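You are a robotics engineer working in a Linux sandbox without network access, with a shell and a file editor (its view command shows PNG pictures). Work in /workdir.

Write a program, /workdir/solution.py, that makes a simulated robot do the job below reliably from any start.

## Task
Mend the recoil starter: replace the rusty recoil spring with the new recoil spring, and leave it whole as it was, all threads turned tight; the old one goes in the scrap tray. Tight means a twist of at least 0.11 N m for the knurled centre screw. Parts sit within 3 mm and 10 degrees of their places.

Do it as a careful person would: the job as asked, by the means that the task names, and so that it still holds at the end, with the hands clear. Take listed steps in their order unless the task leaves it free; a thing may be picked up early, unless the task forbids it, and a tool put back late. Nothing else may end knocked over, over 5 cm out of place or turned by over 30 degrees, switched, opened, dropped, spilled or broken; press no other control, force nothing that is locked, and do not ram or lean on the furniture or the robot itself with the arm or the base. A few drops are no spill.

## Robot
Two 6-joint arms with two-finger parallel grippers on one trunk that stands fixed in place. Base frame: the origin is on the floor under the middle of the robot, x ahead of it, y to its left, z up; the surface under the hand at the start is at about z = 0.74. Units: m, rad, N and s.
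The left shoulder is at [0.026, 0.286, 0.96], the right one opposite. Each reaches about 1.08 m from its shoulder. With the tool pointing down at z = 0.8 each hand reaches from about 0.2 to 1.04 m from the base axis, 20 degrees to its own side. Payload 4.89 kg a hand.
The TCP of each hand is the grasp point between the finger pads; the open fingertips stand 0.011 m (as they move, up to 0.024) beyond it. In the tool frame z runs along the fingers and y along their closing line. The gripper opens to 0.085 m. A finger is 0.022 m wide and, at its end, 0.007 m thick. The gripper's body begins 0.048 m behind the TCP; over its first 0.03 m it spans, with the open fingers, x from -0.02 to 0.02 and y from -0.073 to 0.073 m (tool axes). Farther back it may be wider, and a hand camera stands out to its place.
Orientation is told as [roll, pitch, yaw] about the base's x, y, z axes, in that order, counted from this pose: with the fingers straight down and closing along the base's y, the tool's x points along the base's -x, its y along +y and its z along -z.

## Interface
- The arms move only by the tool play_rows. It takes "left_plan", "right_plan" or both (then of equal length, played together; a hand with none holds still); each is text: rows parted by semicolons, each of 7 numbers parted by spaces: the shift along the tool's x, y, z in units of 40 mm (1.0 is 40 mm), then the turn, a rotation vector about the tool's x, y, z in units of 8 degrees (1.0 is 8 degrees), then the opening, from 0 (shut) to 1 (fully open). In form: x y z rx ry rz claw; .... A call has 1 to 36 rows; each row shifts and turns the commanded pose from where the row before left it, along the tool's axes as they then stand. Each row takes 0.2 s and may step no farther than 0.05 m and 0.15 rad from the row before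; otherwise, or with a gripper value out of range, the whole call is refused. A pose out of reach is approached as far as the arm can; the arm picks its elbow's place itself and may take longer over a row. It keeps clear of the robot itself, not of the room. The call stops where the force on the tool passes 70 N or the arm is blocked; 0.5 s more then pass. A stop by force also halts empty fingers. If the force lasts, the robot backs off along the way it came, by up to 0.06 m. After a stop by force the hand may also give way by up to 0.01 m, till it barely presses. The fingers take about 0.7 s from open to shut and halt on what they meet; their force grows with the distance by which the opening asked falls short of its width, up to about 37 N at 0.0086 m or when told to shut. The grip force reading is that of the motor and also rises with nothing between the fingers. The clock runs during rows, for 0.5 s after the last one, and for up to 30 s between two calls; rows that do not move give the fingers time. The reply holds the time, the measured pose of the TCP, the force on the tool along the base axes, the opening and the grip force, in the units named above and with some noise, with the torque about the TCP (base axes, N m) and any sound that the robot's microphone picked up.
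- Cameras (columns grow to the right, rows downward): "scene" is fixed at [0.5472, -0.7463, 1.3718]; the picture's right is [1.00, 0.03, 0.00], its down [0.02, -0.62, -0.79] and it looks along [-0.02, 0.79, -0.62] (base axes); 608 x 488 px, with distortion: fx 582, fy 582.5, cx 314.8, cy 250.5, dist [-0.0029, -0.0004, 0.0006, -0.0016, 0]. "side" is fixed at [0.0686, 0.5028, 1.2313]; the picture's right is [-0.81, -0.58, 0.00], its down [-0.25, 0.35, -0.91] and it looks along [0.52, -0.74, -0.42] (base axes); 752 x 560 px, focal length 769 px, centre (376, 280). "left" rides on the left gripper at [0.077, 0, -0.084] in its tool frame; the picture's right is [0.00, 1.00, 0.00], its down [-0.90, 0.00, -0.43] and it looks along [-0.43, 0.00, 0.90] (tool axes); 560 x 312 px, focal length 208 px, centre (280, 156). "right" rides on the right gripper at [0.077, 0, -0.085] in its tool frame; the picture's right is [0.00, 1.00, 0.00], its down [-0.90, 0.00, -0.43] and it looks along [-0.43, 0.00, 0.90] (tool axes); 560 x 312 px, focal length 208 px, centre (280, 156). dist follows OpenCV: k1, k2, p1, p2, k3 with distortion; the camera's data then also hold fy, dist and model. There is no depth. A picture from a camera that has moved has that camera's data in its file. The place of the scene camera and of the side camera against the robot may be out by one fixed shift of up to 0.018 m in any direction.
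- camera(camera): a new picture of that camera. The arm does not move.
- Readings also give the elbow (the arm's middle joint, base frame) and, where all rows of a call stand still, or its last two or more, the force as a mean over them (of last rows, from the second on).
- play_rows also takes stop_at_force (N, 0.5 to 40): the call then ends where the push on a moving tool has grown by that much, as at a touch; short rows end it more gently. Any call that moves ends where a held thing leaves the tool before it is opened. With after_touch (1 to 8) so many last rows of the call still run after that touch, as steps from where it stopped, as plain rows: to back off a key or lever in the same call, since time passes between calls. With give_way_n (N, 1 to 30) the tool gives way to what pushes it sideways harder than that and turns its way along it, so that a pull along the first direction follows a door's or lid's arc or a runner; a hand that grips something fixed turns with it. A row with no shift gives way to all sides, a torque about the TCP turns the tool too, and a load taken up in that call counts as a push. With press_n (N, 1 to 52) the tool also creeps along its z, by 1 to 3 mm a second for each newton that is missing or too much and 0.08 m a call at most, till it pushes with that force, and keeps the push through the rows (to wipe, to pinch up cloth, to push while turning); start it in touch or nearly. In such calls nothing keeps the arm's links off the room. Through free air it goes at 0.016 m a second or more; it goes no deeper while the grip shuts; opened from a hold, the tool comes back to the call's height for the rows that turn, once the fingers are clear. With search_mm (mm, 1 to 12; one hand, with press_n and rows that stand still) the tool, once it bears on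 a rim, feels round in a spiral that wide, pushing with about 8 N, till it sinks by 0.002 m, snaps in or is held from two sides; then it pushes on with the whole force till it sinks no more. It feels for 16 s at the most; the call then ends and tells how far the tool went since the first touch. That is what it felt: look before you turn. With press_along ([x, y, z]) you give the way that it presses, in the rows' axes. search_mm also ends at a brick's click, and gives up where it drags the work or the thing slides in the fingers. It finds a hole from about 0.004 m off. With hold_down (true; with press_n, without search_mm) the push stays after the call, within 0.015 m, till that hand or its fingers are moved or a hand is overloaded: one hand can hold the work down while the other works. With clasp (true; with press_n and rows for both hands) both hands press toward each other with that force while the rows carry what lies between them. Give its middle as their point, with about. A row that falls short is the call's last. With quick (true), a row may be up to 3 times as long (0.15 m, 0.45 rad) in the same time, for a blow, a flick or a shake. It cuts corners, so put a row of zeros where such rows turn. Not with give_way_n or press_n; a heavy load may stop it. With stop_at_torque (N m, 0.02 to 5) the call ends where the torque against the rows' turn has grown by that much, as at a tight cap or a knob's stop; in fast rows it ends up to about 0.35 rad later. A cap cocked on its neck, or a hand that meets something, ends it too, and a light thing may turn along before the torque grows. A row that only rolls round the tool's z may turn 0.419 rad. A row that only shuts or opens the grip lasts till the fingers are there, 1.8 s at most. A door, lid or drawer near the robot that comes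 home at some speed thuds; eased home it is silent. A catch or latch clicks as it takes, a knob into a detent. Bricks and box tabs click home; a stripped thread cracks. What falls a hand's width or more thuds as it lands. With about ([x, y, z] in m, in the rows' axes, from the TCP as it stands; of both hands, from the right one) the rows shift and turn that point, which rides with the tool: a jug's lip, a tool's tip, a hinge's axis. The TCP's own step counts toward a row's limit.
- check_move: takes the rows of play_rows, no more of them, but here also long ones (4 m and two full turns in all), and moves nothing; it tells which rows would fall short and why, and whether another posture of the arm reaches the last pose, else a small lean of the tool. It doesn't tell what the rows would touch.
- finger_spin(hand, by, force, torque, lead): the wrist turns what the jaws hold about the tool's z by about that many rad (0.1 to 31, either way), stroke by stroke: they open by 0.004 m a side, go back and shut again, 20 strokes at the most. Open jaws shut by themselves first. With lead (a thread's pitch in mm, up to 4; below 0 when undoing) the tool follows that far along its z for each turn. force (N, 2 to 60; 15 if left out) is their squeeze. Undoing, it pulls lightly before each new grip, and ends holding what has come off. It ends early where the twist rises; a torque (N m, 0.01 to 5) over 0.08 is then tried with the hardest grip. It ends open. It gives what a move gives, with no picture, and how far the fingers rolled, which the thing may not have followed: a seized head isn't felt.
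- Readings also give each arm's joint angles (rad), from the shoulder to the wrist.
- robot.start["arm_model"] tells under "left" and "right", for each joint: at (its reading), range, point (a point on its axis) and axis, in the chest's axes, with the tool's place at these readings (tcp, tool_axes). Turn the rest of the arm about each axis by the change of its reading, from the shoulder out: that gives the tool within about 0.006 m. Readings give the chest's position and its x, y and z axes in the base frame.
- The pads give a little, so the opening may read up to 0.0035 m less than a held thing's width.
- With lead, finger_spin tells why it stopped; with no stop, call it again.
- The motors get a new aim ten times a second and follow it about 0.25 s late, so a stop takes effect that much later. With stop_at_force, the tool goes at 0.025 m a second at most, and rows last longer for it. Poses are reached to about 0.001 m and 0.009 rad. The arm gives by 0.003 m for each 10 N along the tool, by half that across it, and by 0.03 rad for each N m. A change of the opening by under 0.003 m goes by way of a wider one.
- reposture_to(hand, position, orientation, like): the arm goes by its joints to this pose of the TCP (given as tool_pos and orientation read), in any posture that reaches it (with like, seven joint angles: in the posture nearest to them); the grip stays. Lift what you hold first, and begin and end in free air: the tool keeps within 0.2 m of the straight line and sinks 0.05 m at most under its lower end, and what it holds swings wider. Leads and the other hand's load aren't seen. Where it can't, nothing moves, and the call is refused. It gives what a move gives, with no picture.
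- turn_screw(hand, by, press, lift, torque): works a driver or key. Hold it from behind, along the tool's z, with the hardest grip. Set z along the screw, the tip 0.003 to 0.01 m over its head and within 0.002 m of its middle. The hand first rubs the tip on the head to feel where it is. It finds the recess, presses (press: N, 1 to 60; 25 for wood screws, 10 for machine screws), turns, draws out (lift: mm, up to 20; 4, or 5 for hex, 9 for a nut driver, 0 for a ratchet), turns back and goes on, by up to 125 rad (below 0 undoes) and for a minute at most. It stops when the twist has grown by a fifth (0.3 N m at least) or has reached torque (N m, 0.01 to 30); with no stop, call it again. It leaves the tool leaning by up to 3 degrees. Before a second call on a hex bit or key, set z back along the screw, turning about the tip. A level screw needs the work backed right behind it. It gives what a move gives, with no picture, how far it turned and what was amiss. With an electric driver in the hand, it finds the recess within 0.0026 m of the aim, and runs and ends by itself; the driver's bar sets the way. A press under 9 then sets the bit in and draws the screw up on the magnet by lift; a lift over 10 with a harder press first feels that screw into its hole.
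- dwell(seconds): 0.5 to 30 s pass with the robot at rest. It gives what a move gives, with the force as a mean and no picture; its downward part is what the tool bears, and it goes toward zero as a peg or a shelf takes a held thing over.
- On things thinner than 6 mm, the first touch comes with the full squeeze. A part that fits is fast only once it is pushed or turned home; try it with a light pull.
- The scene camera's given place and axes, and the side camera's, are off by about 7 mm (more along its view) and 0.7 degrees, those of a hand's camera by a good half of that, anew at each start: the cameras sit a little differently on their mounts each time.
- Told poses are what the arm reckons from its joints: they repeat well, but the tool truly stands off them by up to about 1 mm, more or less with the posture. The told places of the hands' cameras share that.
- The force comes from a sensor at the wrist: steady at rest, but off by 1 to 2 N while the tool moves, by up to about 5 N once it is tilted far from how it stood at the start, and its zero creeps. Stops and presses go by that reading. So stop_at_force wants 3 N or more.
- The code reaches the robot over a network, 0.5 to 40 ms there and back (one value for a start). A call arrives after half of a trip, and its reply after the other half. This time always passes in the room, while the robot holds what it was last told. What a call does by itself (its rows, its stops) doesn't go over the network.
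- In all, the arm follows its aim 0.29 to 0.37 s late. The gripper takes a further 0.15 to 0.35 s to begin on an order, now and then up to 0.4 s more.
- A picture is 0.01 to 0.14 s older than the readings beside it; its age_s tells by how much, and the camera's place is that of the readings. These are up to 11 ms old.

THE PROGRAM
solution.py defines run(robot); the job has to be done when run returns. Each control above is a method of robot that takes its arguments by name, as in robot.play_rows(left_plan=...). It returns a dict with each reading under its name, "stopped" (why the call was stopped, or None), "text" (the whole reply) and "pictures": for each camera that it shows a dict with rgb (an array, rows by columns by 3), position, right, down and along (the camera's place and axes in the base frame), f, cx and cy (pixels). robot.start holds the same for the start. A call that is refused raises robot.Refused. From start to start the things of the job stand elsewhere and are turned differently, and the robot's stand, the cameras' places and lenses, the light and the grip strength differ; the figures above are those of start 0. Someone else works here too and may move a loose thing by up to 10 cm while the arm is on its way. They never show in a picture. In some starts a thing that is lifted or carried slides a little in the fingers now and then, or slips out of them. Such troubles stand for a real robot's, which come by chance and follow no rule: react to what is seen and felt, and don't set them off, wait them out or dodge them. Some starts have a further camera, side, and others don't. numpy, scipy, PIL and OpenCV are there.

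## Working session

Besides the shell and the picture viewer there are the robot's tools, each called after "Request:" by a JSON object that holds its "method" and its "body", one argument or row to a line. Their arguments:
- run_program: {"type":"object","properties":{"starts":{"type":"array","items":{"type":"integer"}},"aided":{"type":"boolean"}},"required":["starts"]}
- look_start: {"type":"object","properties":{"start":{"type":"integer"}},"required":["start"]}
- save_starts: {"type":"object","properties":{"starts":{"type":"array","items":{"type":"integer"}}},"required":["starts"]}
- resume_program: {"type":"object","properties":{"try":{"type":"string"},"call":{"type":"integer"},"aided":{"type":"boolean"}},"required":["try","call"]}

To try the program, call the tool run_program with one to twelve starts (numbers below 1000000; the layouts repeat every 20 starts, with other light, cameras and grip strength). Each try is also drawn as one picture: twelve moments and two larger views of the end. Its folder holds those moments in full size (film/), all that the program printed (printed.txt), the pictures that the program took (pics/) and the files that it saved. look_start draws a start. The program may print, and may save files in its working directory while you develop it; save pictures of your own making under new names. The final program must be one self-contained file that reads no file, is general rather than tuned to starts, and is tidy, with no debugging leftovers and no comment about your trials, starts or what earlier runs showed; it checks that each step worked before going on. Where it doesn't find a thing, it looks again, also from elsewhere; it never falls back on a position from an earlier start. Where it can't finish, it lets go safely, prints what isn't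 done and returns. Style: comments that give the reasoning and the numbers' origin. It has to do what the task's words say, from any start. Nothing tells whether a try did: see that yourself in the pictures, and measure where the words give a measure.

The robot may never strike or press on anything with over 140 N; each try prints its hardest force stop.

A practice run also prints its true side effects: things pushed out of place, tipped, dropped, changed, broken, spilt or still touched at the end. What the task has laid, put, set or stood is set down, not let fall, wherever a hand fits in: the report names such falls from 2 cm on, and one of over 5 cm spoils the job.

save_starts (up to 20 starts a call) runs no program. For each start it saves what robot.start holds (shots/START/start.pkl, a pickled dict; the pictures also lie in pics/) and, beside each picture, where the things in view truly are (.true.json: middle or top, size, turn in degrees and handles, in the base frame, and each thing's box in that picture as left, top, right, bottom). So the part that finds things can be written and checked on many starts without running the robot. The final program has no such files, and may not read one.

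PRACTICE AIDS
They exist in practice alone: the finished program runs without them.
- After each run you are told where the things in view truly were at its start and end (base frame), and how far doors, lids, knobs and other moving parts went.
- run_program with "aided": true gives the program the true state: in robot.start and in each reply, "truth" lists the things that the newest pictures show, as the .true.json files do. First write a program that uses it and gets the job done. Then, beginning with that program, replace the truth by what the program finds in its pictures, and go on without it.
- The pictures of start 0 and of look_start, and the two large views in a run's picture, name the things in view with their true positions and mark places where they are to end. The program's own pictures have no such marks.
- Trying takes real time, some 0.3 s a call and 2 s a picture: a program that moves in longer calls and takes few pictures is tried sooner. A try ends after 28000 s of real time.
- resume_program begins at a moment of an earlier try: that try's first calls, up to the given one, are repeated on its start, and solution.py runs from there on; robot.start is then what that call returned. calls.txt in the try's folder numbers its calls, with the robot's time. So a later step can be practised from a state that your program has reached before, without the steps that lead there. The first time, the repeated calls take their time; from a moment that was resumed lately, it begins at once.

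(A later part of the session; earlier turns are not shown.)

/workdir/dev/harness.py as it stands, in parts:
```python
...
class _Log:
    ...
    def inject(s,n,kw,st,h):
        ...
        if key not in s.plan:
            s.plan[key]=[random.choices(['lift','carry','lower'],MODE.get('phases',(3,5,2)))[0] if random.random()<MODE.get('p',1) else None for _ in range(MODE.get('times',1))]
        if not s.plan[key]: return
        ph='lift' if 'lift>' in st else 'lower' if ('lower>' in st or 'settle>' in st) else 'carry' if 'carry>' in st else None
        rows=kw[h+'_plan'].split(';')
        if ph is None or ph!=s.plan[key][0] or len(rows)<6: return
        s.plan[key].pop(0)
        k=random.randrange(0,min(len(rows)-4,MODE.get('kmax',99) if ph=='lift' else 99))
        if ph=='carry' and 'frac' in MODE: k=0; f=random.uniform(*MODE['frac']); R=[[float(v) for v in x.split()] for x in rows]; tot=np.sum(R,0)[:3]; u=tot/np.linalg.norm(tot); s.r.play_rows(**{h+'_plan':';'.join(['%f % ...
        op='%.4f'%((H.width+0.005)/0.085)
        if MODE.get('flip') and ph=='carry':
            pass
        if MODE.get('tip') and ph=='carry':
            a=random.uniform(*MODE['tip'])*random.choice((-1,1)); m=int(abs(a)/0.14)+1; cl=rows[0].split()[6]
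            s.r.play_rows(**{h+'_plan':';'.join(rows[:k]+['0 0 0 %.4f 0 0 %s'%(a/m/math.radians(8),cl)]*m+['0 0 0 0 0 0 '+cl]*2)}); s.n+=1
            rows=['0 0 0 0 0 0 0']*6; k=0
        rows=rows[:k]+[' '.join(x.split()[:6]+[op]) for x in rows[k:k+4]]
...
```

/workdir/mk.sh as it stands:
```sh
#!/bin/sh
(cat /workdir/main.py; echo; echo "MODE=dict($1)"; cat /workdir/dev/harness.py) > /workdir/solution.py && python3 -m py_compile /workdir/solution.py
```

```bash
cd /workdir && sed -i "s|%tuple(u\*f/0.04/2)\]\*2|%tuple(u*f/0.04/4)]*4|" dev/harness.py && grep -c '0.04/4' dev/harness.py && ./mk.sh "drop=('cam plate',), tops=('onto_bench',), phases=(0,1,0), frac=(0.05,0.08), tip=(0.0,0.9), steps=[0,1,2,3], quiet=1"
```

```text
1
```

Request:
{"method": "run_program", "body": {
  "starts": [65,62,68,71,74,77,79,63],
  "aided": true
}}

```text
start 65: the program ran to its end; ended at 475 s after 161 calls; force stops 0; side effects: none; picture: runs/054_start65/film.png
truly, at the start (base frame, m): new recoil spring middle [0.314, -0.028, 0.747], turned -146.0 degrees; rope reel middle [0.51, 0.02, 0.785], turned -90.0 degrees; yellow starter pawl middle [0.51, 0.002, 0.8], turned -90.0 degrees; yellow starter pawl middle [0.51, 0.038, 0.8], turned 90.0 degrees; friction coil middle [0.51, 0.02, 0.801], turned -90.0 degrees; cam plate middle [0.51, 0.02, 0.815], turned -90.0 degrees; knurled centre screw middle [0.51, 0.02, 0.823], turned -90.0 degrees; scrap tray top [0.47, -0.285, 0.744], turned 90.0 degrees; scrap tray middle [0.47, -0.285, 0.754], turned -90.0 degrees; starter leaflet middle [0.797, -0.002, 0.873], turned -78.0 degrees
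truly, at the end (base frame, m): new recoil spring middle [0.314, -0.028, 0.747], turned -146.0 degrees; rope reel middle [0.51, 0.02, 0.785], turned -90.0 degrees; yellow starter pawl middle [0.51, 0.002, 0.8], turned -90.0 degrees; yellow starter pawl middle [0.51, 0.038, 0.8], turned 93.0 degrees; friction coil middle [0.51, 0.02, 0.801], turned -90.0 degrees; cam plate middle [0.47, 0.205, 0.746], turned -112.0 degrees; knurled centre screw middle [0.499, -0.146, 0.763], turned 81.0 degrees; scrap tray top [0.47, -0.285, 0.744], turned 90.0 degrees; bronze pivot bush middle [0.54, -0.62, 0.757], turned -90.0 degrees; starter leaflet middle [0.797, -0.002, 0.873], turned -78.0 degrees; bronze pivot bush middle [0.54, -0.67, 0.757], turned -90.0 degrees; rubber damper middle [0.598, -0.62, 0.756], turned -90.0 degrees; rubber damper middle [0.598, -0.67, 0.756], turned -90.0 degrees
The starter is mended, and the rusty spring is in the scrap tray.

start 62: the program ran to its end; ended at 328 s after 97 calls; force stops 0; side effects: none; picture: runs/054_start62/film.png
truly, at the start (base frame, m): new recoil spring middle [0.431, -0.126, 0.747], turned 6.0 degrees; rope reel middle [0.51, 0.02, 0.785], turned -90.0 degrees; yellow starter pawl middle [0.51, 0.002, 0.8], turned -90.0 degrees; yellow starter pawl middle [0.51, 0.038, 0.8], turned 90.0 degrees; friction coil middle [0.51, 0.02, 0.801], turned -90.0 degrees; cam plate middle [0.51, 0.02, 0.815], turned -90.0 degrees; knurled centre screw middle [0.51, 0.02, 0.823], turned -90.0 degrees; scrap tray top [0.47, -0.285, 0.744], turned 90.0 degrees; scrap tray middle [0.47, -0.285, 0.754], turned -90.0 degrees; starter leaflet middle [0.754, -0.097, 0.873], turned -106.0 degrees; bronze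 pivot bush middle [0.54, -0.62, 0.757], turned -90.0 degrees; rubber damper middle [0.598, -0.62, 0.756], turned -90.0 degrees; blue retaining cap middle [0.656, -0.62, 0.754], turned -90.0 degrees; bronze pivot bush middle [0.54, -0.67, 0.757], turned -90.0 degrees; starter grips carton middle [0.95, 0.35, 0.78], turned -83.0 degrees; rubber damper middle [0.598, -0.67, 0.756], turned -90.0 degrees
truly, at the end (base frame, m): new recoil spring middle [0.431, -0.126, 0.747], turned 6.0 degrees; rope reel middle [0.51, 0.02, 0.785], turned -90.0 degrees; yellow starter pawl middle [0.51, 0.001, 0.8], turned -90.0 degrees; yellow starter pawl middle [0.51, 0.038, 0.8], turned 90.0 degrees; friction coil middle [0.51, 0.02, 0.801], turned -90.0 degrees; cam plate middle [0.471, 0.205, 0.746], turned -59.0 degrees; knurled centre screw middle [0.5, -0.145, 0.763], turned 150.0 degrees; scrap tray top [0.47, -0.285, 0.744], turned 90.0 degrees; bronze pivot bush middle [0.54, -0.62, 0.757], turned -90.0 degrees; bronze pivot bush middle [0.54, -0.67, 0.757], turned -90.0 degrees; rubber damper middle [0.598, -0.62, 0.756], turned -90.0 degrees; rubber damper middle [0.598, -0.67, 0.756], turned -90.0 degrees; starter leaflet middle [0.754, -0.097, 0.873], turned -106.0 degrees
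The starter is mended, and the rusty spring is in the scrap tray.

start 68: the program ran to its end; ended at 375 s after 106 calls; force stops 0; side effects: none; picture: runs/054_start68/film.png
truly, at the start (base frame, m): new recoil spring middle [0.344, 0.135, 0.747], turned 15.0 degrees; rope reel middle [0.51, 0.22, 0.785], turned -90.0 degrees; yellow starter pawl middle [0.51, 0.202, 0.8], turned -90.0 degrees; yellow starter pawl middle [0.51, 0.239, 0.8], turned 90.0 degrees; cam plate middle [0.51, 0.22, 0.815], turned -90.0 degrees; knurled centre screw middle [0.51, 0.22, 0.823], turned -90.0 degrees; scrap tray top [0.47, -0.085, 0.744], turned 90.0 degrees; starter leaflet middle [0.764, 0.108, 0.873], turned -82.0 degrees; scrap tray middle [0.47, -0.085, 0.754], turned -90.0 degrees
truly, at the end (base frame, m): new recoil spring middle [0.344, 0.135, 0.747], turned 15.0 degrees; rope reel middle [0.51, 0.22, 0.785], turned -90.0 degrees; yellow starter pawl middle [0.51, 0.202, 0.8], turned -90.0 degrees; yellow starter pawl middle [0.51, 0.239, 0.8], turned 90.0 degrees; friction coil middle [0.51, 0.22, 0.801], turned -90.0 degrees; cam plate middle [0.4, 0.402, 0.746], turned -141.0 degrees; knurled centre screw middle [0.499, 0.055, 0.763], turned 82.0 degrees; scrap tray top [0.47, -0.085, 0.744], turned 90.0 degrees; bronze pivot bush middle [0.54, -0.42, 0.757], turned -90.0 degrees; needle bearing middle [0.656, -0.57, 0.773], turned -90.0 degrees
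The starter is mended, and the rusty spring is in the scrap tray.

start 71: the program ran to its end; ended at 528 s after 180 calls; force stops 0; side effects: none; picture: runs/054_start71/film.png
truly, at the start (base frame, m): new recoil spring middle [0.341, 0.043, 0.747], turned -96.0 degrees; rope reel middle [0.51, 0.12, 0.785], turned -90.0 degrees; yellow starter pawl middle [0.51, 0.102, 0.8], turned -90.0 degrees; yellow starter pawl middle [0.51, 0.138, 0.8], turned 90.0 degrees; cam plate middle [0.51, 0.12, 0.815], turned -90.0 degrees; knurled centre screw middle [0.51, 0.12, 0.823], turned -90.0 degrees; scrap tray top [0.47, -0.185, 0.744], turned 90.0 degrees; scrap tray middle [0.47, -0.185, 0.754], turned -90.0 degrees; starter leaflet middle [0.778, 0.114, 0.873], turned -82.0 degrees; starter grips carton middle [0.95, 0.45, 0.78], turned -83.0 degrees
truly, at the end (base frame, m): new recoil spring middle [0.341, 0.043, 0.747], turned -96.0 degrees; rope reel middle [0.51, 0.12, 0.785], turned -90.0 degrees; yellow starter pawl middle [0.51, 0.138, 0.8], turned 90.0 degrees; friction coil middle [0.51, 0.12, 0.801], turned -90.0 degrees; cam plate middle [0.435, 0.306, 0.746], turned 67.0 degrees; knurled centre screw middle [0.501, -0.045, 0.763], turned 82.0 degrees; scrap tray top [0.47, -0.185, 0.744], turned 90.0 degrees; bronze pivot bush middle [0.54, -0.57, 0.757], turned -90.0 degrees; bronze pivot bush middle [0.54, -0.52, 0.757], turned -90.0 degrees; rubber damper middle [0.598, -0.57, 0.756], turned -90.0 degrees; rubber damper middle [0.598, -0.52, 0.756], turned -90.0 degrees; starter leaflet middle [0.778, 0.114, 0.873], turned -82.0 degrees; needle bearing middle [0.656, -0.67, 0.773], turned -90.0 degrees; blue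 retaining cap middle [0.656, -0.57, 0.754], turned -90.0 degrees; blue retaining cap middle [0.656, -0.52, 0.754], turned -90.0 degrees
The starter is mended, and the rusty spring is in the scrap tray.

start 74: the program ran to its end; ended at 366 s after 99 calls; force stops 0; side effects: none; picture: runs/054_start74/film.png
truly, at the start (base frame, m): new recoil spring middle [0.389, 0.05, 0.747], turned 16.0 degrees; rope reel middle [0.56, 0.02, 0.785], turned -90.0 degrees; yellow starter pawl middle [0.56, 0.002, 0.8], turned -90.0 degrees; yellow starter pawl middle [0.56, 0.038, 0.8], turned 90.0 degrees; cam plate middle [0.56, 0.02, 0.815], turned -90.0 degrees; knurled centre screw middle [0.56, 0.02, 0.823], turned -90.0 degrees; scrap tray top [0.369, -0.213, 0.744], turned -61.0 degrees; scrap tray middle [0.369, -0.213, 0.754], turned 119.0 degrees; starter leaflet middle [0.897, -0.046, 0.873], turned -106.0 degrees
truly, at the end (base frame, m): new recoil spring middle [0.389, 0.05, 0.747], turned 16.0 degrees; rope reel middle [0.56, 0.02, 0.785], turned -90.0 degrees; yellow starter pawl middle [0.56, 0.002, 0.8], turned -90.0 degrees; yellow starter pawl middle [0.56, 0.038, 0.8], turned 90.0 degrees; friction coil middle [0.56, 0.02, 0.801], turned -90.0 degrees; cam plate middle [0.52, 0.205, 0.746], turned -66.0 degrees; knurled centre screw middle [0.549, -0.145, 0.763], turned 80.0 degrees; scrap tray top [0.369, -0.213, 0.744], turned -61.0 degrees; bronze pivot bush middle [0.59, -0.62, 0.757], turned -90.0 degrees; rubber damper middle [0.648, -0.62, 0.756], turned -90.0 degrees
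The starter is mended, and the rusty spring is in the scrap tray.

start 77: the program ran to its end; ended at 427 s after 154 calls; force stops 1, the hardest at 70 N; side effects: none; picture: runs/054_start77/film.png
truly, at the start (base frame, m): new recoil spring middle [0.305, 0.032, 0.747], turned -70.0 degrees; rope reel middle [0.51, 0.12, 0.785], turned -90.0 degrees; yellow starter pawl middle [0.51, 0.102, 0.8], turned -90.0 degrees; yellow starter pawl middle [0.51, 0.139, 0.8], turned 90.0 degrees; friction coil middle [0.51, 0.12, 0.801], turned -90.0 degrees; cam plate middle [0.51, 0.12, 0.815], turned -90.0 degrees; knurled centre screw middle [0.51, 0.12, 0.823], turned -90.0 degrees; scrap tray top [0.47, -0.185, 0.744], turned 90.0 degrees; starter leaflet middle [0.717, 0.001, 0.873], turned -100.0 degrees; scrap tray middle [0.47, -0.185, 0.754], turned -90.0 degrees; blue retaining cap middle [0.656, -0.52, 0.754], turned -90.0 degrees; rubber damper middle [0.598, -0.52, 0.756], turned -90.0 degrees
truly, at the end (base frame, m): new recoil spring middle [0.305, 0.032, 0.747], turned -70.0 degrees; rope reel middle [0.51, 0.12, 0.785], turned -88.0 degrees; yellow starter pawl middle [0.51, 0.102, 0.8], turned -86.0 degrees; yellow starter pawl middle [0.508, 0.139, 0.8], turned 92.0 degrees; friction coil middle [0.51, 0.12, 0.801], turned -88.0 degrees; cam plate middle [0.436, 0.306, 0.746], turned 24.0 degrees; knurled centre screw middle [0.501, -0.045, 0.763], turned 170.0 degrees; scrap tray top [0.47, -0.185, 0.744], turned 90.0 degrees; bronze pivot bush middle [0.54, -0.57, 0.757], turned -90.0 degrees; bronze pivot bush middle [0.54, -0.52, 0.757], turned -90.0 degrees; rubber damper middle [0.598, -0.57, 0.756], turned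 -90.0 degrees; rubber damper middle [0.598, -0.52, 0.756], turned -90.0 degrees; starter leaflet middle [0.717, 0.001, 0.873], turned -100.0 degrees; needle bearing middle [0.656, -0.67, 0.773], turned -90.0 degrees; blue retaining cap middle [0.656, -0.57, 0.754], turned -90.0 degrees; blue retaining cap middle [0.656, -0.52, 0.754], turned -90.0 degrees
The starter is mended, and the rusty spring is in the scrap tray.

start 79: the program ran to its end; ended at 628 s after 229 calls; force stops 0; side effects: none; picture: runs/054_start79/film.png
truly, at the start (base frame, m): new recoil spring middle [0.31, 0.114, 0.747], turned -3.0 degrees; rope reel middle [0.51, 0.17, 0.785], turned -90.0 degrees; yellow starter pawl middle [0.51, 0.152, 0.8], turned -90.0 degrees; yellow starter pawl middle [0.51, 0.189, 0.8], turned 90.0 degrees; friction coil middle [0.51, 0.17, 0.801], turned -90.0 degrees; cam plate middle [0.51, 0.17, 0.815], turned -90.0 degrees; knurled centre screw middle [0.51, 0.17, 0.823], turned -90.0 degrees; scrap tray top [0.47, -0.135, 0.744], turned 90.0 degrees; scrap tray middle [0.47, -0.135, 0.754], turned -90.0 degrees; starter leaflet middle [0.769, 0.142, 0.873], turned -92.0 degrees
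truly, at the end (base frame, m): new recoil spring middle [0.31, 0.114, 0.747], turned -3.0 degrees; rope reel middle [0.51, 0.17, 0.785], turned -90.0 degrees; yellow starter pawl middle [0.51, 0.152, 0.8], turned -90.0 degrees; yellow starter pawl middle [0.51, 0.189, 0.8], turned 90.0 degrees; friction coil middle [0.51, 0.17, 0.801], turned -90.0 degrees; cam plate middle [0.41, 0.35, 0.746], turned 22.0 degrees; knurled centre screw middle [0.501, 0.005, 0.763], turned 80.0 degrees; scrap tray top [0.47, -0.135, 0.744], turned 90.0 degrees; needle bearing middle [0.656, -0.62, 0.773], turned -90.0 degrees; starter leaflet middle [0.769, 0.142, 0.873], turned -92.0 degrees
The starter is mended, and the rusty spring is in the scrap tray.

start 63: the program ran to its end; ended at 569 s after 200 calls; force stops 0; side effects: none; picture: runs/054_start63/film.png
truly, at the start (base frame, m): new recoil spring middle [0.389, -0.006, 0.747], turned 168.0 degrees; rope reel middle [0.56, 0.17, 0.785], turned -90.0 degrees; yellow starter pawl middle [0.56, 0.152, 0.8], turned -90.0 degrees; yellow starter pawl middle [0.56, 0.188, 0.8], turned 90.0 degrees; friction coil middle [0.56, 0.17, 0.801], turned -90.0 degrees; cam plate middle [0.56, 0.17, 0.815], turned -90.0 degrees; knurled centre screw middle [0.56, 0.17, 0.823], turned -90.0 degrees; scrap tray top [0.52, -0.135, 0.744], turned 90.0 degrees; scrap tray middle [0.52, -0.135, 0.754], turned -90.0 degrees; bronze pivot bush middle [0.59, -0.47, 0.757], turned -90.0 degrees; rubber damper middle [0.648, -0.47, 0.756], turned -90.0 degrees; blue retaining cap middle [0.706, -0.47, 0.754], turned -90.0 degrees; bronze pivot bush middle [0.59, -0.52, 0.757], turned -90.0 degrees
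truly, at the end (base frame, m): new recoil spring middle [0.389, -0.006, 0.747], turned 168.0 degrees; rope reel middle [0.56, 0.17, 0.785], turned -90.0 degrees; yellow starter pawl middle [0.561, 0.151, 0.8], turned -89.0 degrees; yellow starter pawl middle [0.561, 0.188, 0.8], turned 92.0 degrees; friction coil middle [0.56, 0.17, 0.801], turned -90.0 degrees; cam plate middle [0.469, 0.356, 0.746], turned -169.0 degrees; knurled centre screw middle [0.551, 0.005, 0.763], turned 82.0 degrees; scrap tray top [0.52, -0.135, 0.744], turned 90.0 degrees; bronze pivot bush middle [0.59, -0.52, 0.757], turned -90.0 degrees; bronze pivot bush middle [0.59, -0.47, 0.757], turned -90.0 degrees; rubber damper middle [0.648, -0.52, 0.756], turned -90.0 degrees; rubber damper middle [0.648, -0.47, 0.756], turned -90.0 degrees
The starter is mended, and the rusty spring is in the scrap tray.
```

```bash
cd /workdir; for s in 65 62 68 71 74 77 79 63; do echo == $s; grep '###' runs/054_start$s/log.txt | grep -v mended | cut -c1-170; done; grep -n -i 'force\b\|70 N' runs/054_start77/log.txt | grep -i 'stop' | cut -c1-420 | head
```

```text
== 65
### DROP call 79 z861 cam plate onto_bench carry 0/10: [10.0, 100.0] z754 tilt 19 yaw 38.0
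### Trying again: the held thing left the tool.
### Trying again: the cam plate is no longer where it was.
### Trying again: the cam plate is no longer where it was.
### FALLEN 115 cam plate views 3 like 0.86 err [0.5, -2.0, -0.2] slant [66.0, 17.0] true [10.0, 100.0] z754 tilt 19
== 62
### DROP call 75 z862 cam plate onto_bench carry 0/10: [7.0, 121.0] z746 tilt 0 yaw -59.0
### Trying again: the held thing left the tool.
== 68
### DROP call 81 z862 cam plate onto_bench carry 0/11: [-29.0, 101.0] z751 tilt 10 yaw -142.0
### Trying again: the held thing left the tool.
== 71
### DROP call 78 z862 cam plate onto_bench carry 0/10: [9.0, 133.0] z746 tilt 180 yaw -20.0
### Trying again: the held thing left the tool.
### Trying again: the cam plate is no longer where it was.
### Trying again: the cam plate does not stand where it was.
### FALLEN 109 cam plate views 3 like 0.91 err [1.2, -0.8, 7.8] slant [-20.0, 9.0] true [9.0, 133.0] z746 tilt 180
### FALLEN 139 cam plate views 3 like 0.90 err [0.0, -0.5, 1.2] slant [162.0, 175.0] true [-165.0, 205.0] z746 tilt 180
### FALLEN 160 cam plate views 3 like 0.88 err [0.2, 0.6, 1.1] slant [-14.0, 2.0] true [-164.0, 208.0] z746 tilt 0
== 74
### DROP call 77 z862 cam plate onto_bench carry 0/10: [-25.0, 101.0] z751 tilt 10 yaw -78.0
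### Trying again: the held thing left the tool.
== 77
### DROP call 73 z862 cam plate onto_bench carry 0/10: [-24.0, 49.0] z788 tilt 0 yaw -90.0
### Trying again: the held thing left the tool.
### Trying again: the cam plate does not stand where it was.
### Trying again: the cam plate does not stand where it was.
### FALLEN 95 cam plate views 3 like 0.88 err [-0.2, -0.1, -10.4] slant [152.0, 174.0] true [-24.0, 49.0] z788 tilt 0
### Trying again: the arm cannot get at the cam plate that way round.
### FALLEN 112 cam plate views 3 like 0.88 err [0.1, -0.3, -10.5] slant [163.0, 173.0] true [-24.0, 49.0] z788 tilt 0
### FALLEN 133 cam plate views 3 like 0.89 err [-0.0, -0.8, 0.1] slant [-15.0, 0.0] true [-170.0, 192.0] z746 tilt 0
== 79
### DROP call 80 z862 cam plate onto_bench carry 0/11: [-52.0, 127.0] z746 tilt 180 yaw 135.0
### Trying again: the held thing left the tool.
### Trying again: the cam plate does not stand where it was.
### Trying again: the cam plate does not stand where it was.
### FALLEN 102 cam plate views 3 like 0.92 err [-1.4, -0.3, 0.5] slant [-106.0, 178.0] true [-52.0, 127.0] z746 tilt 180
### FALLEN 108 cam plate views 3 like 0.90 err [0.2, -0.2, 7.7] slant [-9.0, 8.0] true [-52.0, 127.0] z746 tilt 180
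### Trying again: the cam plate is not in the fingers.
### FALLEN 133 cam plate views 3 like 0.90 err [-1.1, -0.0, 0.9] slant [162.0, 176.0] true [-65.0, 114.0] z746 tilt 180
### Trying again: stopped in row 21 (left hand): the held thing left the tool; the commanded pose is now the measured one.
### FALLEN 150 cam plate views 3 like 0.92 err [-1.0, 1.0, 0.9] slant [-161.0, 176.0] true [-173.0, -172.0] z746 tilt 180
### FALLEN 156 cam plate views 3 like 0.90 err [-1.1, 1.4, 1.8] slant [173.0, 172.0] true [-173.0, -172.0] z746 tilt 180
### FALLEN 177 cam plate views 3 like 0.90 err [-0.3, 1.0, 1.3] slant [173.0, 174.0] true [-200.0, -236.0] z746 tilt 180
### FALLEN 198 cam plate views 3 like 0.88 err [0.1, 1.3, 0.4] slant [60.0, 1.0] true [-200.0, -224.0] z746 tilt 0
### Trying again: the cam plate is not in the fingers.
== 63
### DROP call 83 z863 cam plate onto_bench carry 0/11: [-34.0, 19.0] z798 tilt 39 yaw -100.0
### Trying again: the held thing left the tool.
### Trying again: the cam plate does not stand where it was.
### Trying again: the cam plate does not stand where it was.
### FALLEN 105 cam plate views 3 like 0.86 err [-0.8, 0.1, -1.5] slant [158.0, 44.0] true [-34.0, 19.0] z798 tilt 39
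### Trying again: the arm cannot get at the cam plate that way round.
### FALLEN 120 cam plate views 3 like 0.85 err [5.0, -2.2, -8.1] slant [-21.0, 136.0] true [-34.0, 19.0] z798 tilt 39
### Trying again: something is in the way.
### FALLEN 132 cam plate views 3 like 0.85 err [5.2, -2.4, -8.5] slant [-20.0, 136.0] true [-34.0, 19.0] z798 tilt 39
### Trying again: the fingers stopped short of the cam plate.
### FALLEN 147 cam plate views 3 like 0.86 err [5.1, -2.1, -8.7] slant [-20.0, 136.0] true [-34.0, 19.0] z798 tilt 39
### Trying again: the fingers stopped short of the cam plate.
### FALLEN 160 cam plate views 3 like 0.86 err [5.3, -2.3, -8.5] slant [-17.0, 136.0] true [-34.0, 19.0] z798 tilt 39
### FALLEN 180 cam plate views 3 like 0.88 err [-0.5, -0.6, 0.1] slant [-85.0, 0.0] true [-178.0, 62.0] z746 tilt 0
60: 55  253.5 into_stand>insert>lower>move_to_height>move p[500.4, -44.8, 788.3] o[0.0, 0.0, 0.0] w23.4 F[0.1, -0.1, 0.9] HELD knurl true[-0.6, -0.3, 26.3] est[-0.1, 0.1, 25.4] tilt 0/0 !! stopped in row 6 (left hand): the force on the tool changed by as much as was asked; the commanded pose now lies on the row's line, as far along as the tool got
136:123  364.2 set_upright>turn_over>lower_onto>lower>move_to_height>move p[341.3, 311.7, 760.9] o[0.01, 0.0, -0.01] w52.8 F[0.7, 0.1, -0.7] HELD cam p true[1.3, 1.0, 6.0] est[0.0, -1.3, 17.0] tilt 1/173 !! stopped in row 23 (left hand): the force on the tool passed its limit at 70 N (the readings are from after the stop); the commanded pose is now the measured one
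166:149  416.8 onto_bench>lower>move_to_height>move p[435.5, 306.4, 768.2] o[0.01, 0.0, 0.0] w24.1 F[-0.1, -0.5, 0.4] HELD cam p true[-0.5, -0.6, 28.2] est[-0.2, 0.0, 28.8] tilt 0/0 !! stopped in row 21 (left hand): the force on the tool changed by as much as was asked; the commanded pose now lies on the row's line, as far along as the tool got
```

```bash
cd /workdir && sed -n 118,140p runs/054_start77/log.txt | cut -c1-260; grep -n '^12[2-4]' runs/054_start77/calls.txt | cut -c1-300; grep -h 'force stops' -r runs/*/printed.txt 2>/dev/null | head -3; ls runs/054_start77 | head -20; ./mk.sh "drop=('centre screw',), tops=('into_stand',), phases=(1,1,0), frac=(0.02,0.07), quiet=1"
```

```text
105  320.1 set_upright>hunt>grip p[300.0, 120.9, 1119.3] o[0.0, -0.0, 0.0] w85.1 F[-0.2, -0.2, -0.2]
106  323.5 set_upright>hunt>look_down>hover>travel>move p[487.1, 168.7, 1119.7] o[0.0, -0.0, -1.57] w85.1 F[0.1, 0.3, -0.5]
107  326.1 set_upright>hunt>look_down>hover>travel>move p[485.9, 168.4, 879.5] o[0.0, -0.0, -1.57] w85.1 F[-0.2, -0.1, -0.4]
108 PIC set_upright>hunt>look_down>look
109  329.6 set_upright>hunt>look_down>hover>travel>move p[485.7, 168.3, 879.5] o[-0.0, 0.0, -0.0] w85.1 F[-0.2, -0.8, -0.1]
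110 PIC set_upright>hunt>look_down>look
111  333.0 set_upright>hunt>look_down>hover>travel>move p[485.7, 168.2, 879.5] o[0.0, 0.0, 1.57] w85.1 F[-0.6, 0.1, 0.4]
112 PIC set_upright>hunt>look_down>look
### FALLEN 112 cam plate views 3 like 0.88 err [0.1, -0.3, -10.5] slant [163.0, 173.0] true [-24.0, 49.0] z788 tilt 0
114  335.9 set_upright>turn_over>take_fallen>grip p[485.7, 168.2, 879.6] o[0.0, 0.0, 1.57] w68.3 F[-0.4, 0.4, 0.3]
115  341.9 set_upright>turn_over>take_fallen>travel>move p[485.7, 168.7, 879.4] o[0.0, 0.0, -1.87] w68.3 F[0.0, -0.4, 0.1]
116  345.5 set_upright>turn_over>take_fallen>reach_for>settle>move p[486.0, 168.2, 817.5] o[0.0, 0.0, -1.87] w68.3 F[0.1, -0.3, -0.3]
117  346.7 set_upright>turn_over>take_fallen>reach_for>settle>move p[486.1, 168.2, 817.5] o[0.0, 0.0, -1.87] w68.3 F[0.3, -0.2, -0.2]
118  347.9 set_upright>turn_over>take_fallen>reach_for>settle>move p[486.2, 169.5, 816.4] o[-0.01, -0.0, -1.87] w68.3 F[-0.3, -0.2, -0.5]
119  349.7 set_upright>turn_over>take_fallen>reach_for>move p[486.2, 168.4, 796.9] o[0.0, 0.0, -1.87] w68.3 F[-0.9, 0.2, 1.2]
120  351.7 set_upright>turn_over>take_fallen>close_on>grip p[487.8, 168.1, 800.4] o[0.01, 0.0, -1.87] w52.8 F[1.9, 1.3, 8.4]
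121  355.3 set_upright>turn_over>carry>lift>move_to_height>move p[486.7, 168.2, 860.3] o[0.0, 0.0, -1.87] w52.8 F[-0.1, 0.0, -0.4] HELD cam p true[1.8, 0.6, 6.4] est[0.0, -1.3, 17.0] tilt 1/172
122  359.1 set_upright>turn_over>carry>move p[340.4, 311.9, 860.8] o[0.02, 0.0, -0.0] w52.8 F[0.3, 0.2, 0.0] HELD cam p true[1.4, 0.7, 6.9] est[0.0, -1.3, 17.0] tilt 1/173
123  364.2 set_upright>turn_over>lower_onto>lower>move_to_height>move p[341.3, 311.7, 760.9] o[0.01, 0.0, -0.01] w52.8 F[0.7, 0.1, -0.7] HELD cam p true[1.3, 1.0, 6.0] est[0.0, -1.3, 17.0] tilt 1/173 !! stopped in row 23 (left hand): the force on the tool pass
124  365.4 set_upright>turn_over>release>let_go>grip p[341.0, 311.5, 760.8] o[0.01, 0.0, -0.01] w67.2 F[-0.4, 0.0, 0.2]
125  367.8 set_upright>turn_over>release>move p[341.2, 311.1, 795.5] o[0.01, 0.0, -0.01] w67.2 F[0.2, -0.1, 0.8]
126  372.2 set_upright>withdraw>move_to_height>move p[341.0, 310.1, 880.4] o[0.01, 0.0, -0.01] w67.2 F[0.1, -0.1, -0.5]
127  373.4 set_upright>hunt>grip p[341.0, 310.1, 880.4] o[0.01, 0.0, -0.01] w85.1 F[-0.1, -0.2, -0.5]
122:122 359.1 s play_rows
123:123 364.2 s play_rows
124:124 365.4 s play_rows
c007.pkl
c010.pkl
c013.pkl
c016.pkl
c018.pkl
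c021.pkl
c023.pkl
c027.pkl
c030.pkl
c033.pkl
c058.pkl
c062.pkl
c065.pkl
c079.pkl
c081.pkl
c085.pkl
c087.pkl
c091.pkl
c093.pkl
c095.pkl
```

Request:
{"method": "run_program", "body": {
  "starts": [67,69,75,78],
  "aided": true
}}

```text
start 67: the program ran to its end; ended at 745 s after 220 calls; force stops 0; side effects: none; picture: runs/055_start67/film.png
truly, at the start (base frame, m): new recoil spring middle [0.473, 0.163, 0.747], turned -139.0 degrees; rope reel middle [0.66, 0.17, 0.785], turned -90.0 degrees; yellow starter pawl middle [0.66, 0.152, 0.8], turned -90.0 degrees; yellow starter pawl middle [0.66, 0.188, 0.8], turned 90.0 degrees; friction coil middle [0.66, 0.17, 0.801], turned -90.0 degrees; cam plate middle [0.66, 0.17, 0.815], turned -90.0 degrees; knurled centre screw middle [0.66, 0.17, 0.823], turned -90.0 degrees; scrap tray top [0.62, -0.135, 0.744], turned 90.0 degrees; scrap tray middle [0.62, -0.135, 0.754], turned -90.0 degrees
truly, at the end (base frame, m): new recoil spring middle [0.66, 0.17, 0.761], turned -137.0 degrees; rope reel middle [0.66, 0.17, 0.785], turned -87.0 degrees; yellow starter pawl middle [0.661, 0.151, 0.8], turned -86.0 degrees; yellow starter pawl middle [0.659, 0.188, 0.8], turned 94.0 degrees; friction coil middle [0.66, 0.17, 0.801], turned -88.0 degrees; cam plate middle [0.661, 0.17, 0.815], turned -90.0 degrees; knurled centre screw middle [0.66, 0.17, 0.823], turned 77.0 degrees; rusty recoil spring middle [0.62, -0.136, 0.75], turned -90.0 degrees; scrap tray top [0.62, -0.135, 0.744], turned 90.0 degrees; starter leaflet middle [0.931, 0.099, 0.873], turned -87.0 degrees; scrap tray middle [0.62, -0.135, 0.754], turned -90.0 degrees
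The starter is mended, and the rusty spring is in the scrap tray.

start 69: the program ran to its end; ended at 1163 s after 429 calls; force stops 0; side effects: none; picture: runs/055_start69/film.png
truly, at the start (base frame, m): new recoil spring middle [0.464, -0.01, 0.747], turned -30.0 degrees; rope reel middle [0.56, 0.17, 0.785], turned -90.0 degrees; yellow starter pawl middle [0.56, 0.152, 0.8], turned -90.0 degrees; yellow starter pawl middle [0.56, 0.188, 0.8], turned 90.0 degrees; cam plate middle [0.56, 0.17, 0.815], turned -90.0 degrees; knurled centre screw middle [0.56, 0.17, 0.823], turned -90.0 degrees; scrap tray top [0.52, -0.135, 0.744], turned 90.0 degrees; starter leaflet middle [0.791, 0.112, 0.873], turned -104.0 degrees; scrap tray middle [0.52, -0.135, 0.754], turned -90.0 degrees
truly, at the end (base frame, m): new recoil spring middle [0.561, 0.17, 0.761], turned -29.0 degrees; rope reel middle [0.56, 0.17, 0.785], turned -87.0 degrees; yellow starter pawl middle [0.561, 0.152, 0.8], turned -87.0 degrees; yellow starter pawl middle [0.559, 0.189, 0.8], turned 93.0 degrees; cam plate middle [0.56, 0.169, 0.815], turned -90.0 degrees; knurled centre screw middle [0.56, 0.17, 0.823], turned 45.0 degrees; rusty recoil spring middle [0.519, -0.135, 0.75], turned -90.0 degrees; scrap tray top [0.52, -0.135, 0.744], turned 90.0 degrees; starter leaflet middle [0.791, 0.112, 0.873], turned -104.0 degrees; scrap tray middle [0.52, -0.135, 0.754], turned -90.0 degrees
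The starter is mended, and the rusty spring is in the scrap tray.

start 75: the program ran to its end; ended at 713 s after 220 calls; force stops 0; side effects: none; picture: runs/055_start75/film.png
truly, at the start (base frame, m): new recoil spring middle [0.415, 0.041, 0.747], turned -53.0 degrees; rope reel middle [0.61, 0.12, 0.785], turned -90.0 degrees; yellow starter pawl middle [0.61, 0.102, 0.8], turned -90.0 degrees; yellow starter pawl middle [0.61, 0.139, 0.8], turned 90.0 degrees; friction coil middle [0.61, 0.12, 0.801], turned -90.0 degrees; cam plate middle [0.61, 0.12, 0.815], turned -90.0 degrees; knurled centre screw middle [0.61, 0.12, 0.823], turned -90.0 degrees; scrap tray top [0.57, -0.185, 0.744], turned 90.0 degrees; scrap tray middle [0.57, -0.185, 0.754], turned -90.0 degrees; starter leaflet middle [0.865, 0.18, 0.873], turned -90.0 degrees; bronze pivot bush middle [0.64, -0.52, 0.757], turned -90.0 degrees
truly, at the end (base frame, m): new recoil spring middle [0.61, 0.12, 0.761], turned -52.0 degrees; rope reel middle [0.61, 0.12, 0.785], turned -89.0 degrees; yellow starter pawl middle [0.61, 0.101, 0.8], turned -89.0 degrees; yellow starter pawl middle [0.609, 0.138, 0.8], turned 91.0 degrees; friction coil middle [0.61, 0.12, 0.801], turned -88.0 degrees; cam plate middle [0.609, 0.12, 0.815], turned -90.0 degrees; knurled centre screw middle [0.61, 0.12, 0.823], turned 83.0 degrees; rusty recoil spring middle [0.571, -0.187, 0.75], turned -90.0 degrees; scrap tray top [0.57, -0.185, 0.744], turned 90.0 degrees; starter leaflet middle [0.865, 0.18, 0.873], turned -90.0 degrees; scrap tray middle [0.57, -0.185, 0.754], turned -90.0 degrees; bronze pivot bush middle [0.64, -0.57, 0.757], turned -90.0 degrees; bronze pivot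 bush middle [0.64, -0.52, 0.757], turned -90.0 degrees
The starter is mended, and the rusty spring is in the scrap tray.

start 78: the program ran to its end; ended at 903 s after 303 calls; force stops 0; side effects: none; picture: runs/055_start78/film.png
truly, at the start (base frame, m): new recoil spring middle [0.394, 0.029, 0.747], turned -16.0 degrees; rope reel middle [0.51, 0.17, 0.785], turned -90.0 degrees; yellow starter pawl middle [0.51, 0.152, 0.8], turned -90.0 degrees; yellow starter pawl middle [0.51, 0.188, 0.8], turned 90.0 degrees; friction coil middle [0.51, 0.17, 0.801], turned -90.0 degrees; cam plate middle [0.51, 0.17, 0.815], turned -90.0 degrees; knurled centre screw middle [0.51, 0.17, 0.823], turned -90.0 degrees; scrap tray top [0.47, -0.135, 0.744], turned 90.0 degrees; scrap tray middle [0.47, -0.135, 0.754], turned -90.0 degrees; starter leaflet middle [0.728, 0.09, 0.873], turned -103.0 degrees
truly, at the end (base frame, m): new recoil spring middle [0.51, 0.17, 0.761], turned -16.0 degrees; rope reel middle [0.51, 0.17, 0.785], turned -89.0 degrees; yellow starter pawl middle [0.511, 0.152, 0.8], turned -89.0 degrees; yellow starter pawl middle [0.51, 0.188, 0.8], turned 93.0 degrees; friction coil middle [0.51, 0.17, 0.801], turned -89.0 degrees; cam plate middle [0.509, 0.17, 0.815], turned -89.0 degrees; knurled centre screw middle [0.51, 0.17, 0.823], turned 44.0 degrees; rusty recoil spring middle [0.471, -0.136, 0.75], turned -90.0 degrees; scrap tray top [0.47, -0.135, 0.744], turned 90.0 degrees; starter leaflet middle [0.728, 0.09, 0.873], turned -103.0 degrees; scrap tray middle [0.47, -0.135, 0.754], turned -90.0 degrees; bronze pivot bush middle [0.54, -0.52, 0.757], turned -90.0 degrees; bronze pivot bush middle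 [0.54, -0.47, 0.757], turned -90.0 degrees; rubber damper middle [0.598, -0.52, 0.756], turned -90.0 degrees; rubber damper middle [0.598, -0.47, 0.756], turned -90.0 degrees; needle bearing middle [0.656, -0.62, 0.773], turned -90.0 degrees
The starter is mended, and the rusty spring is in the scrap tray.
```

```bash
cd /workdir; for s in 69 78; do echo == $s; grep '###' runs/055_start$s/log.txt | grep -v mended | cut -c1-170; done
```

```text
== 69
### DROP call 54 z871 centre screw into_stand carry 0/18: [97.0, -34.0] z756 tilt 159 yaw -138.0
### Trying again: the held thing left the tool.
### Trying again: the centre screw does not stand where it was.
### Trying again: the centre screw does not stand where it was.
### FALLEN 76 centre screw views 3 like 0.81 err [-0.7, -0.8, 0.5] slant [-178.0, 158.0] true [97.0, -34.0] z756 tilt 159
### FALLEN 82 centre screw views 3 like 0.79 err [-1.3, -0.5, -0.5] slant [-162.0, 166.0] true [97.0, -34.0] z756 tilt 159
### FALLEN 110 centre screw views 3 like 0.78 err [0.2, -0.3, 0.8] slant [-29.0, 176.0] true [-180.0, 32.0] z753 tilt 180
### FALLEN 131 centre screw views 3 like 0.77 err [-0.5, -0.3, -0.0] slant [-92.0, 86.0] true [-180.0, 28.0] z752 tilt 90
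### Trying again: the centre screw is not in the fingers.
### FALLEN 149 centre screw views 3 like 0.84 err [-0.3, 0.6, 0.9] slant [-89.0, 60.0] true [-180.0, 40.0] z750 tilt 51
### Trying again: the centre screw is not in the fingers.
### FALLEN 166 centre screw views 3 like 0.77 err [0.5, -0.4, 0.7] slant [-125.0, 93.0] true [-179.0, 56.0] z752 tilt 90
### Trying again: the centre screw is not in the fingers.
### FALLEN 182 centre screw views 3 like 0.79 err [-0.3, 1.2, 0.5] slant [-20.0, 178.0] true [-186.0, 35.0] z753 tilt 180
### FALLEN 203 centre screw views 3 like 0.78 err [-0.0, 0.6, 0.6] slant [-42.0, 177.0] true [-180.0, 30.0] z753 tilt 180
### FALLEN 224 centre screw views 3 like 0.78 err [0.4, -0.3, 0.0] slant [-91.0, 86.0] true [-175.0, 27.0] z752 tilt 90
### Trying again: the new spring is not in the fingers.
== 78
### DROP call 58 z871 centre screw into_stand carry 0/9: [-61.0, -153.0] z752 tilt 90 yaw 112.0
### Trying again: the held thing left the tool.
### Trying again: the centre screw does not stand where it was.
### Trying again: the centre screw does not stand where it was.
### FALLEN 80 centre screw views 3 like 0.75 err [-1.0, 0.2, 1.0] slant [18.0, 95.0] true [-61.0, -153.0] z752 tilt 90
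### FALLEN 86 centre screw views 3 like 0.77 err [0.6, -0.4, -0.0] slant [19.0, 82.0] true [-61.0, -153.0] z752 tilt 90
### FALLEN 120 centre screw views 3 like 0.66 err [-0.3, -0.3, -0.1] slant [-93.0, 89.0] true [-154.0, 305.0] z752 tilt 90
```

```bash
cd /workdir && awk '/FALLEN 131/,/FALLEN 182/' runs/055_start69/log.txt | grep -v 'PIC\|hunt' | cut -c1-300; awk '/FALLEN 224/,/take>/' runs/055_start69/log.txt | grep -v 'PIC\|hunt' | cut -c1-260 | head -14; grep -B12 'new spring is not' runs/055_start69/log.txt | cut -c1-220
```

```text
### FALLEN 131 centre screw views 3 like 0.77 err [-0.5, -0.3, -0.0] slant [-92.0, 86.0] true [-180.0, 28.0] z752 tilt 90
133  412.4 set_upright>turn_over>take_fallen>grip p[380.2, 201.1, 881.1] o[-0.0, 0.0, 1.57] w38.4 F[0.1, 0.5, 0.0]
134  419.6 set_upright>turn_over>take_fallen>travel>move p[378.1, 151.6, 880.4] o[0.0, 1.13, -1.6] w38.4 F[2.2, -1.4, -4.2]
135  425.0 set_upright>turn_over>take_fallen>reach_for>settle>move p[378.1, 150.9, 771.0] o[0.0, 1.13, -1.6] w38.4 F[1.8, -1.5, -3.6]
136  426.2 set_upright>turn_over>take_fallen>reach_for>settle>move p[378.2, 150.9, 771.1] o[0.0, 1.13, -1.6] w38.4 F[1.8, -1.6, -3.6]
137  427.4 set_upright>turn_over>take_fallen>reach_for>settle>move p[377.9, 152.0, 772.0] o[0.0, 1.13, -1.6] w38.4 F[1.7, -1.4, -4.4]
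138  429.3 set_upright>turn_over>take_fallen>reach_for>move p[379.1, 169.7, 763.6] o[0.0, 1.13, -1.6] w38.4 F[1.9, -1.8, -3.7]
139  430.5 set_upright>turn_over>take_fallen>close_on>grip p[379.1, 169.6, 763.6] o[0.0, 1.13, -1.6] w23.2 F[1.5, -2.0, -3.6]
140  435.7 set_upright>turn_over>insert>carry>lift>move_to_height>move p[379.0, 169.1, 855.7] o[0.0, 1.13, -1.6] w0.0 F[2.2, -1.5, -4.3] HELD knurl true[-78.0, -0.2, 82.8] est[2.2, -0.4, 31.1] tilt 51/90 !! stopped in row 21 (left hand): the held thing left the tool; the commanded pose is now the me
### Trying again: the centre screw is not in the fingers.
141  437.1 set_upright>withdraw>let_go>grip p[379.0, 169.1, 855.7] o[0.0, 1.13, -1.6] w30.0 F[2.1, -1.3, -4.4]
142  439.2 set_upright>withdraw>move_to_height>move p[378.9, 169.1, 880.0] o[0.0, 1.13, -1.6] w30.0 F[1.7, -1.1, -4.4]
### FALLEN 149 centre screw views 3 like 0.84 err [-0.3, 0.6, 0.9] slant [-89.0, 60.0] true [-180.0, 40.0] z750 tilt 51
151  453.6 set_upright>turn_over>take_fallen>grip p[379.5, 197.8, 880.4] o[0.0, 0.0, 1.57] w41.0 F[0.4, 0.2, -0.2]
152  459.1 set_upright>turn_over>take_fallen>travel>move p[379.9, 172.5, 880.1] o[0.46, 0.42, -0.67] w41.0 F[0.9, -0.4, -2.0]
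153  463.7 set_upright>turn_over>take_fallen>reach_for>settle>move p[379.8, 173.4, 794.9] o[0.46, 0.42, -0.67] w41.0 F[0.9, -0.5, -1.8]
154  464.9 set_upright>turn_over>take_fallen>reach_for>settle>move p[379.8, 173.4, 795.0] o[0.46, 0.42, -0.67] w41.0 F[0.9, -0.3, -1.7]
155  466.1 set_upright>turn_over>take_fallen>reach_for>settle>move p[380.3, 172.2, 793.8] o[0.46, 0.42, -0.67] w41.0 F[0.9, -0.2, -2.2]
156  467.9 set_upright>turn_over>take_fallen>reach_for>move p[380.1, 184.7, 778.4] o[0.46, 0.42, -0.67] w41.0 F[0.9, -0.7, -2.0]
157  469.6 set_upright>turn_over>take_fallen>close_on>grip p[380.0, 184.8, 778.4] o[0.46, 0.42, -0.67] w0.0 F[1.1, -0.3, -1.9]
### Trying again: the centre screw is not in the fingers.
158  470.8 set_upright>withdraw>let_go>grip p[380.1, 184.8, 778.4] o[0.46, 0.42, -0.67] w30.0 F[0.7, -0.4, -1.8]
159  476.0 set_upright>withdraw>move_to_height>move p[380.1, 185.1, 881.3] o[0.46, 0.42, -0.67] w30.0 F[0.9, -0.3, -2.0]
### FALLEN 166 centre screw views 3 like 0.77 err [0.5, -0.4, 0.7] slant [-125.0, 93.0] true [-179.0, 56.0] z752 tilt 90
168  490.4 set_upright>turn_over>take_fallen>grip p[379.6, 211.7, 881.0] o[0.0, 0.0, 1.57] w43.3 F[-0.2, 0.7, 0.1]
169  498.1 set_upright>turn_over>take_fallen>travel>move p[378.4, 221.9, 881.3] o[0.0, -0.0, -2.96] w43.3 F[0.2, 0.4, -0.3]
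170  502.9 set_upright>turn_over>take_fallen>reach_for>settle>move p[378.1, 221.5, 790.0] o[-0.0, 0.0, -2.97] w43.3 F[0.2, 0.7, 0.7]
171  504.7 set_upright>turn_over>take_fallen>reach_for>move p[378.4, 221.4, 770.2] o[-0.0, 0.0, -2.97] w43.3 F[0.2, 0.5, 0.3]
172  505.9 set_upright>turn_over>take_fallen>close_on>grip p[378.4, 221.4, 770.3] o[0.0, 0.0, -2.97] w26.2 F[0.2, 0.4, 0.2]
173  510.7 set_upright>turn_over>carry>lift>move_to_height>move p[378.2, 221.7, 863.9] o[0.0, 0.0, -2.97] w0.0 F[0.0, 0.9, -0.2] HELD knurl true[-6.6, 15.0, 110.9] est[4.4, -4.3, 17.9] tilt 180/90 !! heard: thud
### Trying again: the centre screw is not in the fingers.
174  512.1 set_upright>withdraw>let_go>grip p[378.2, 221.7, 863.9] o[0.0, 0.0, -2.97] w30.0 F[0.4, 0.9, -0.2]
175  514.0 set_upright>withdraw>move_to_height>move p[378.1, 221.6, 880.0] o[0.0, 0.0, -2.97] w30.0 F[-0.3, 0.8, -0.6]
### FALLEN 182 centre screw views 3 like 0.79 err [-0.3, 1.2, 0.5] slant [-20.0, 178.0] true [-186.0, 35.0] z753 tilt 180
### FALLEN 224 centre screw views 3 like 0.78 err [0.4, -0.3, 0.0] slant [-91.0, 86.0] true [-175.0, 27.0] z752 tilt 90
226  628.6 set_upright>turn_over>take_fallen>grip p[380.1, 198.3, 880.1] o[-0.0, -0.0, 1.57] w38.0 F[-0.1, 0.9, 0.5]
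227  635.8 set_upright>turn_over>take_fallen>travel>move p[385.1, 150.0, 880.1] o[0.01, 1.14, -1.56] w38.0 F[2.0, -0.9, -3.5]
228  641.2 set_upright>turn_over>take_fallen>reach_for>settle>move p[385.1, 150.4, 771.3] o[-0.0, 1.14, -1.58] w38.0 F[1.3, -0.7, -3.0]
229  643.0 set_upright>turn_over>take_fallen>reach_for>move p[385.3, 168.3, 762.3] o[-0.0, 1.14, -1.59] w38.0 F[1.7, -1.2, -3.9]
230  644.5 set_upright>turn_over>take_fallen>close_on>grip p[385.4, 168.2, 762.3] o[-0.0, 1.14, -1.59] w23.2 F[2.0, -1.3, -3.3]
231  649.3 set_upright>turn_over>insert>carry>lift>move_to_height>move p[385.5, 167.2, 855.4] o[-0.0, 1.14, -1.59] w23.2 F[1.6, -1.0, -4.7] HELD knurl true[3.1, 0.0, 31.4] est[3.5, -0.5, 30.9] tilt 90/90
232  654.7 set_upright>turn_over>insert>carry>move p[540.8, 5.5, 875.0] o[0.0, -0.44, -0.0] w23.2 F[-0.5, 0.3, 0.4] HELD knurl true[2.2, 0.4, 31.0] est[3.5, -0.5, 30.9] tilt 1/0
233  658.5 set_upright>turn_over>insert>settle>move p[539.9, 5.6, 807.8] o[0.01, -0.44, -0.0] w23.2 F[0.0, 0.1, 0.6] HELD knurl true[2.5, 0.1, 31.7] est[3.5, -0.5, 30.9] tilt 0/0
234  659.7 set_upright>turn_over>insert>lower>move_to_height>move p[539.9, 5.5, 802.5] o[0.01, -0.44, -0.0] w23.2 F[-0.3, -0.2, 0.0] HELD knurl true[2.4, 0.2, 31.4] est[3.5, -0.5, 30.9] tilt 0/0 !! stopped in row 3 (left hand): the force on the tool changed by
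235  666.4 set_upright>turn_over>insert>feel_for_hole p[538.8, 4.0, 791.4] o[0.02, -0.44, -0.01] w23.2 F[0.5, 1.9, 1.8] HELD knurl true[2.4, -0.5, 31.4] est[3.5, -0.5, 30.9] tilt 0/1 !! the left tool went since the first touch: [-0.001, -0.0014, 0.0] | stopped
236  667.4 set_upright>turn_over>insert>lower>move_to_height>move p[538.8, 4.1, 791.4] o[0.02, -0.44, -0.01] w23.2 F[0.9, 0.8, 0.8] HELD knurl true[2.4, -0.6, 31.4] est[3.5, -0.5, 30.9] tilt 0/1 !! stopped in row 2 (left hand): the force on the tool changed by
237  668.6 set_upright>turn_over>release>let_go>grip p[538.8, 4.1, 791.4] o[0.02, -0.44, -0.01] w37.2 F[0.5, 0.9, 1.1]
238  671.0 set_upright>turn_over>release>move p[523.6, 3.2, 822.9] o[0.02, -0.44, -0.01] w37.2 F[0.1, 0.3, 1.1]
320  819.7 take>move p[463.9, -9.5, 880.0] o[-0.0, 0.0, 0.0] w66.1 F[0.0, 0.9, 0.8]
321  823.9 take>settle>move p[463.8, -9.5, 800.4] o[0.0, 0.0, 0.0] w66.1 F[0.4, 0.6, 0.9]
322  825.2 take>settle>move p[463.8, -9.5, 800.5] o[0.0, 0.0, 0.0] w66.1 F[0.5, 0.9, 0.9]
323  826.4 take>settle>move p[462.9, -9.9, 800.2] o[-0.0, -0.01, -0.01] w66.1 F[0.2, 0.6, 0.9]
324 PIC take>sight>looks>look
    DET new spring z0.740 sup 1.00 off 0.1
325  828.0 take>reach_for>settle>move p[463.0, -9.4, 784.8] o[0.0, 0.0, 0.0] w66.1 F[0.4, 1.1, 1.2]
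326  829.2 take>reach_for>settle>move p[463.0, -9.0, 785.8] o[-0.0, 0.0, 0.0] w66.1 F[0.5, 0.5, 1.2]
327  830.5 take>reach_for>settle>move p[463.2, -10.1, 784.7] o[-0.0, 0.0, 0.0] w66.1 F[0.5, 0.9, 0.4]
328  832.3 take>reach_for>move p[463.3, -9.7, 765.2] o[0.0, 0.0, -0.01] w66.1 F[0.3, 0.6, 0.9]
329  834.1 take>close_on>grip p[463.1, -9.7, 765.3] o[0.0, 0.0, 0.0] w52.1 F[-0.1, 0.8, 0.6]
330  836.8 onto_post>insert>carry>lift>move_to_height>move p[463.1, -10.1, 809.3] o[0.0, 0.0, 0.0] w0.0 F[0.6, 0.5, 0.8] HELD new r true[-1.2, 0.9, 68.8] est[-0.3, -0.1, 25.3] tilt 0/0 !! stopped in row 11 (left hand): t
### Trying again: the new spring is not in the fingers.
```

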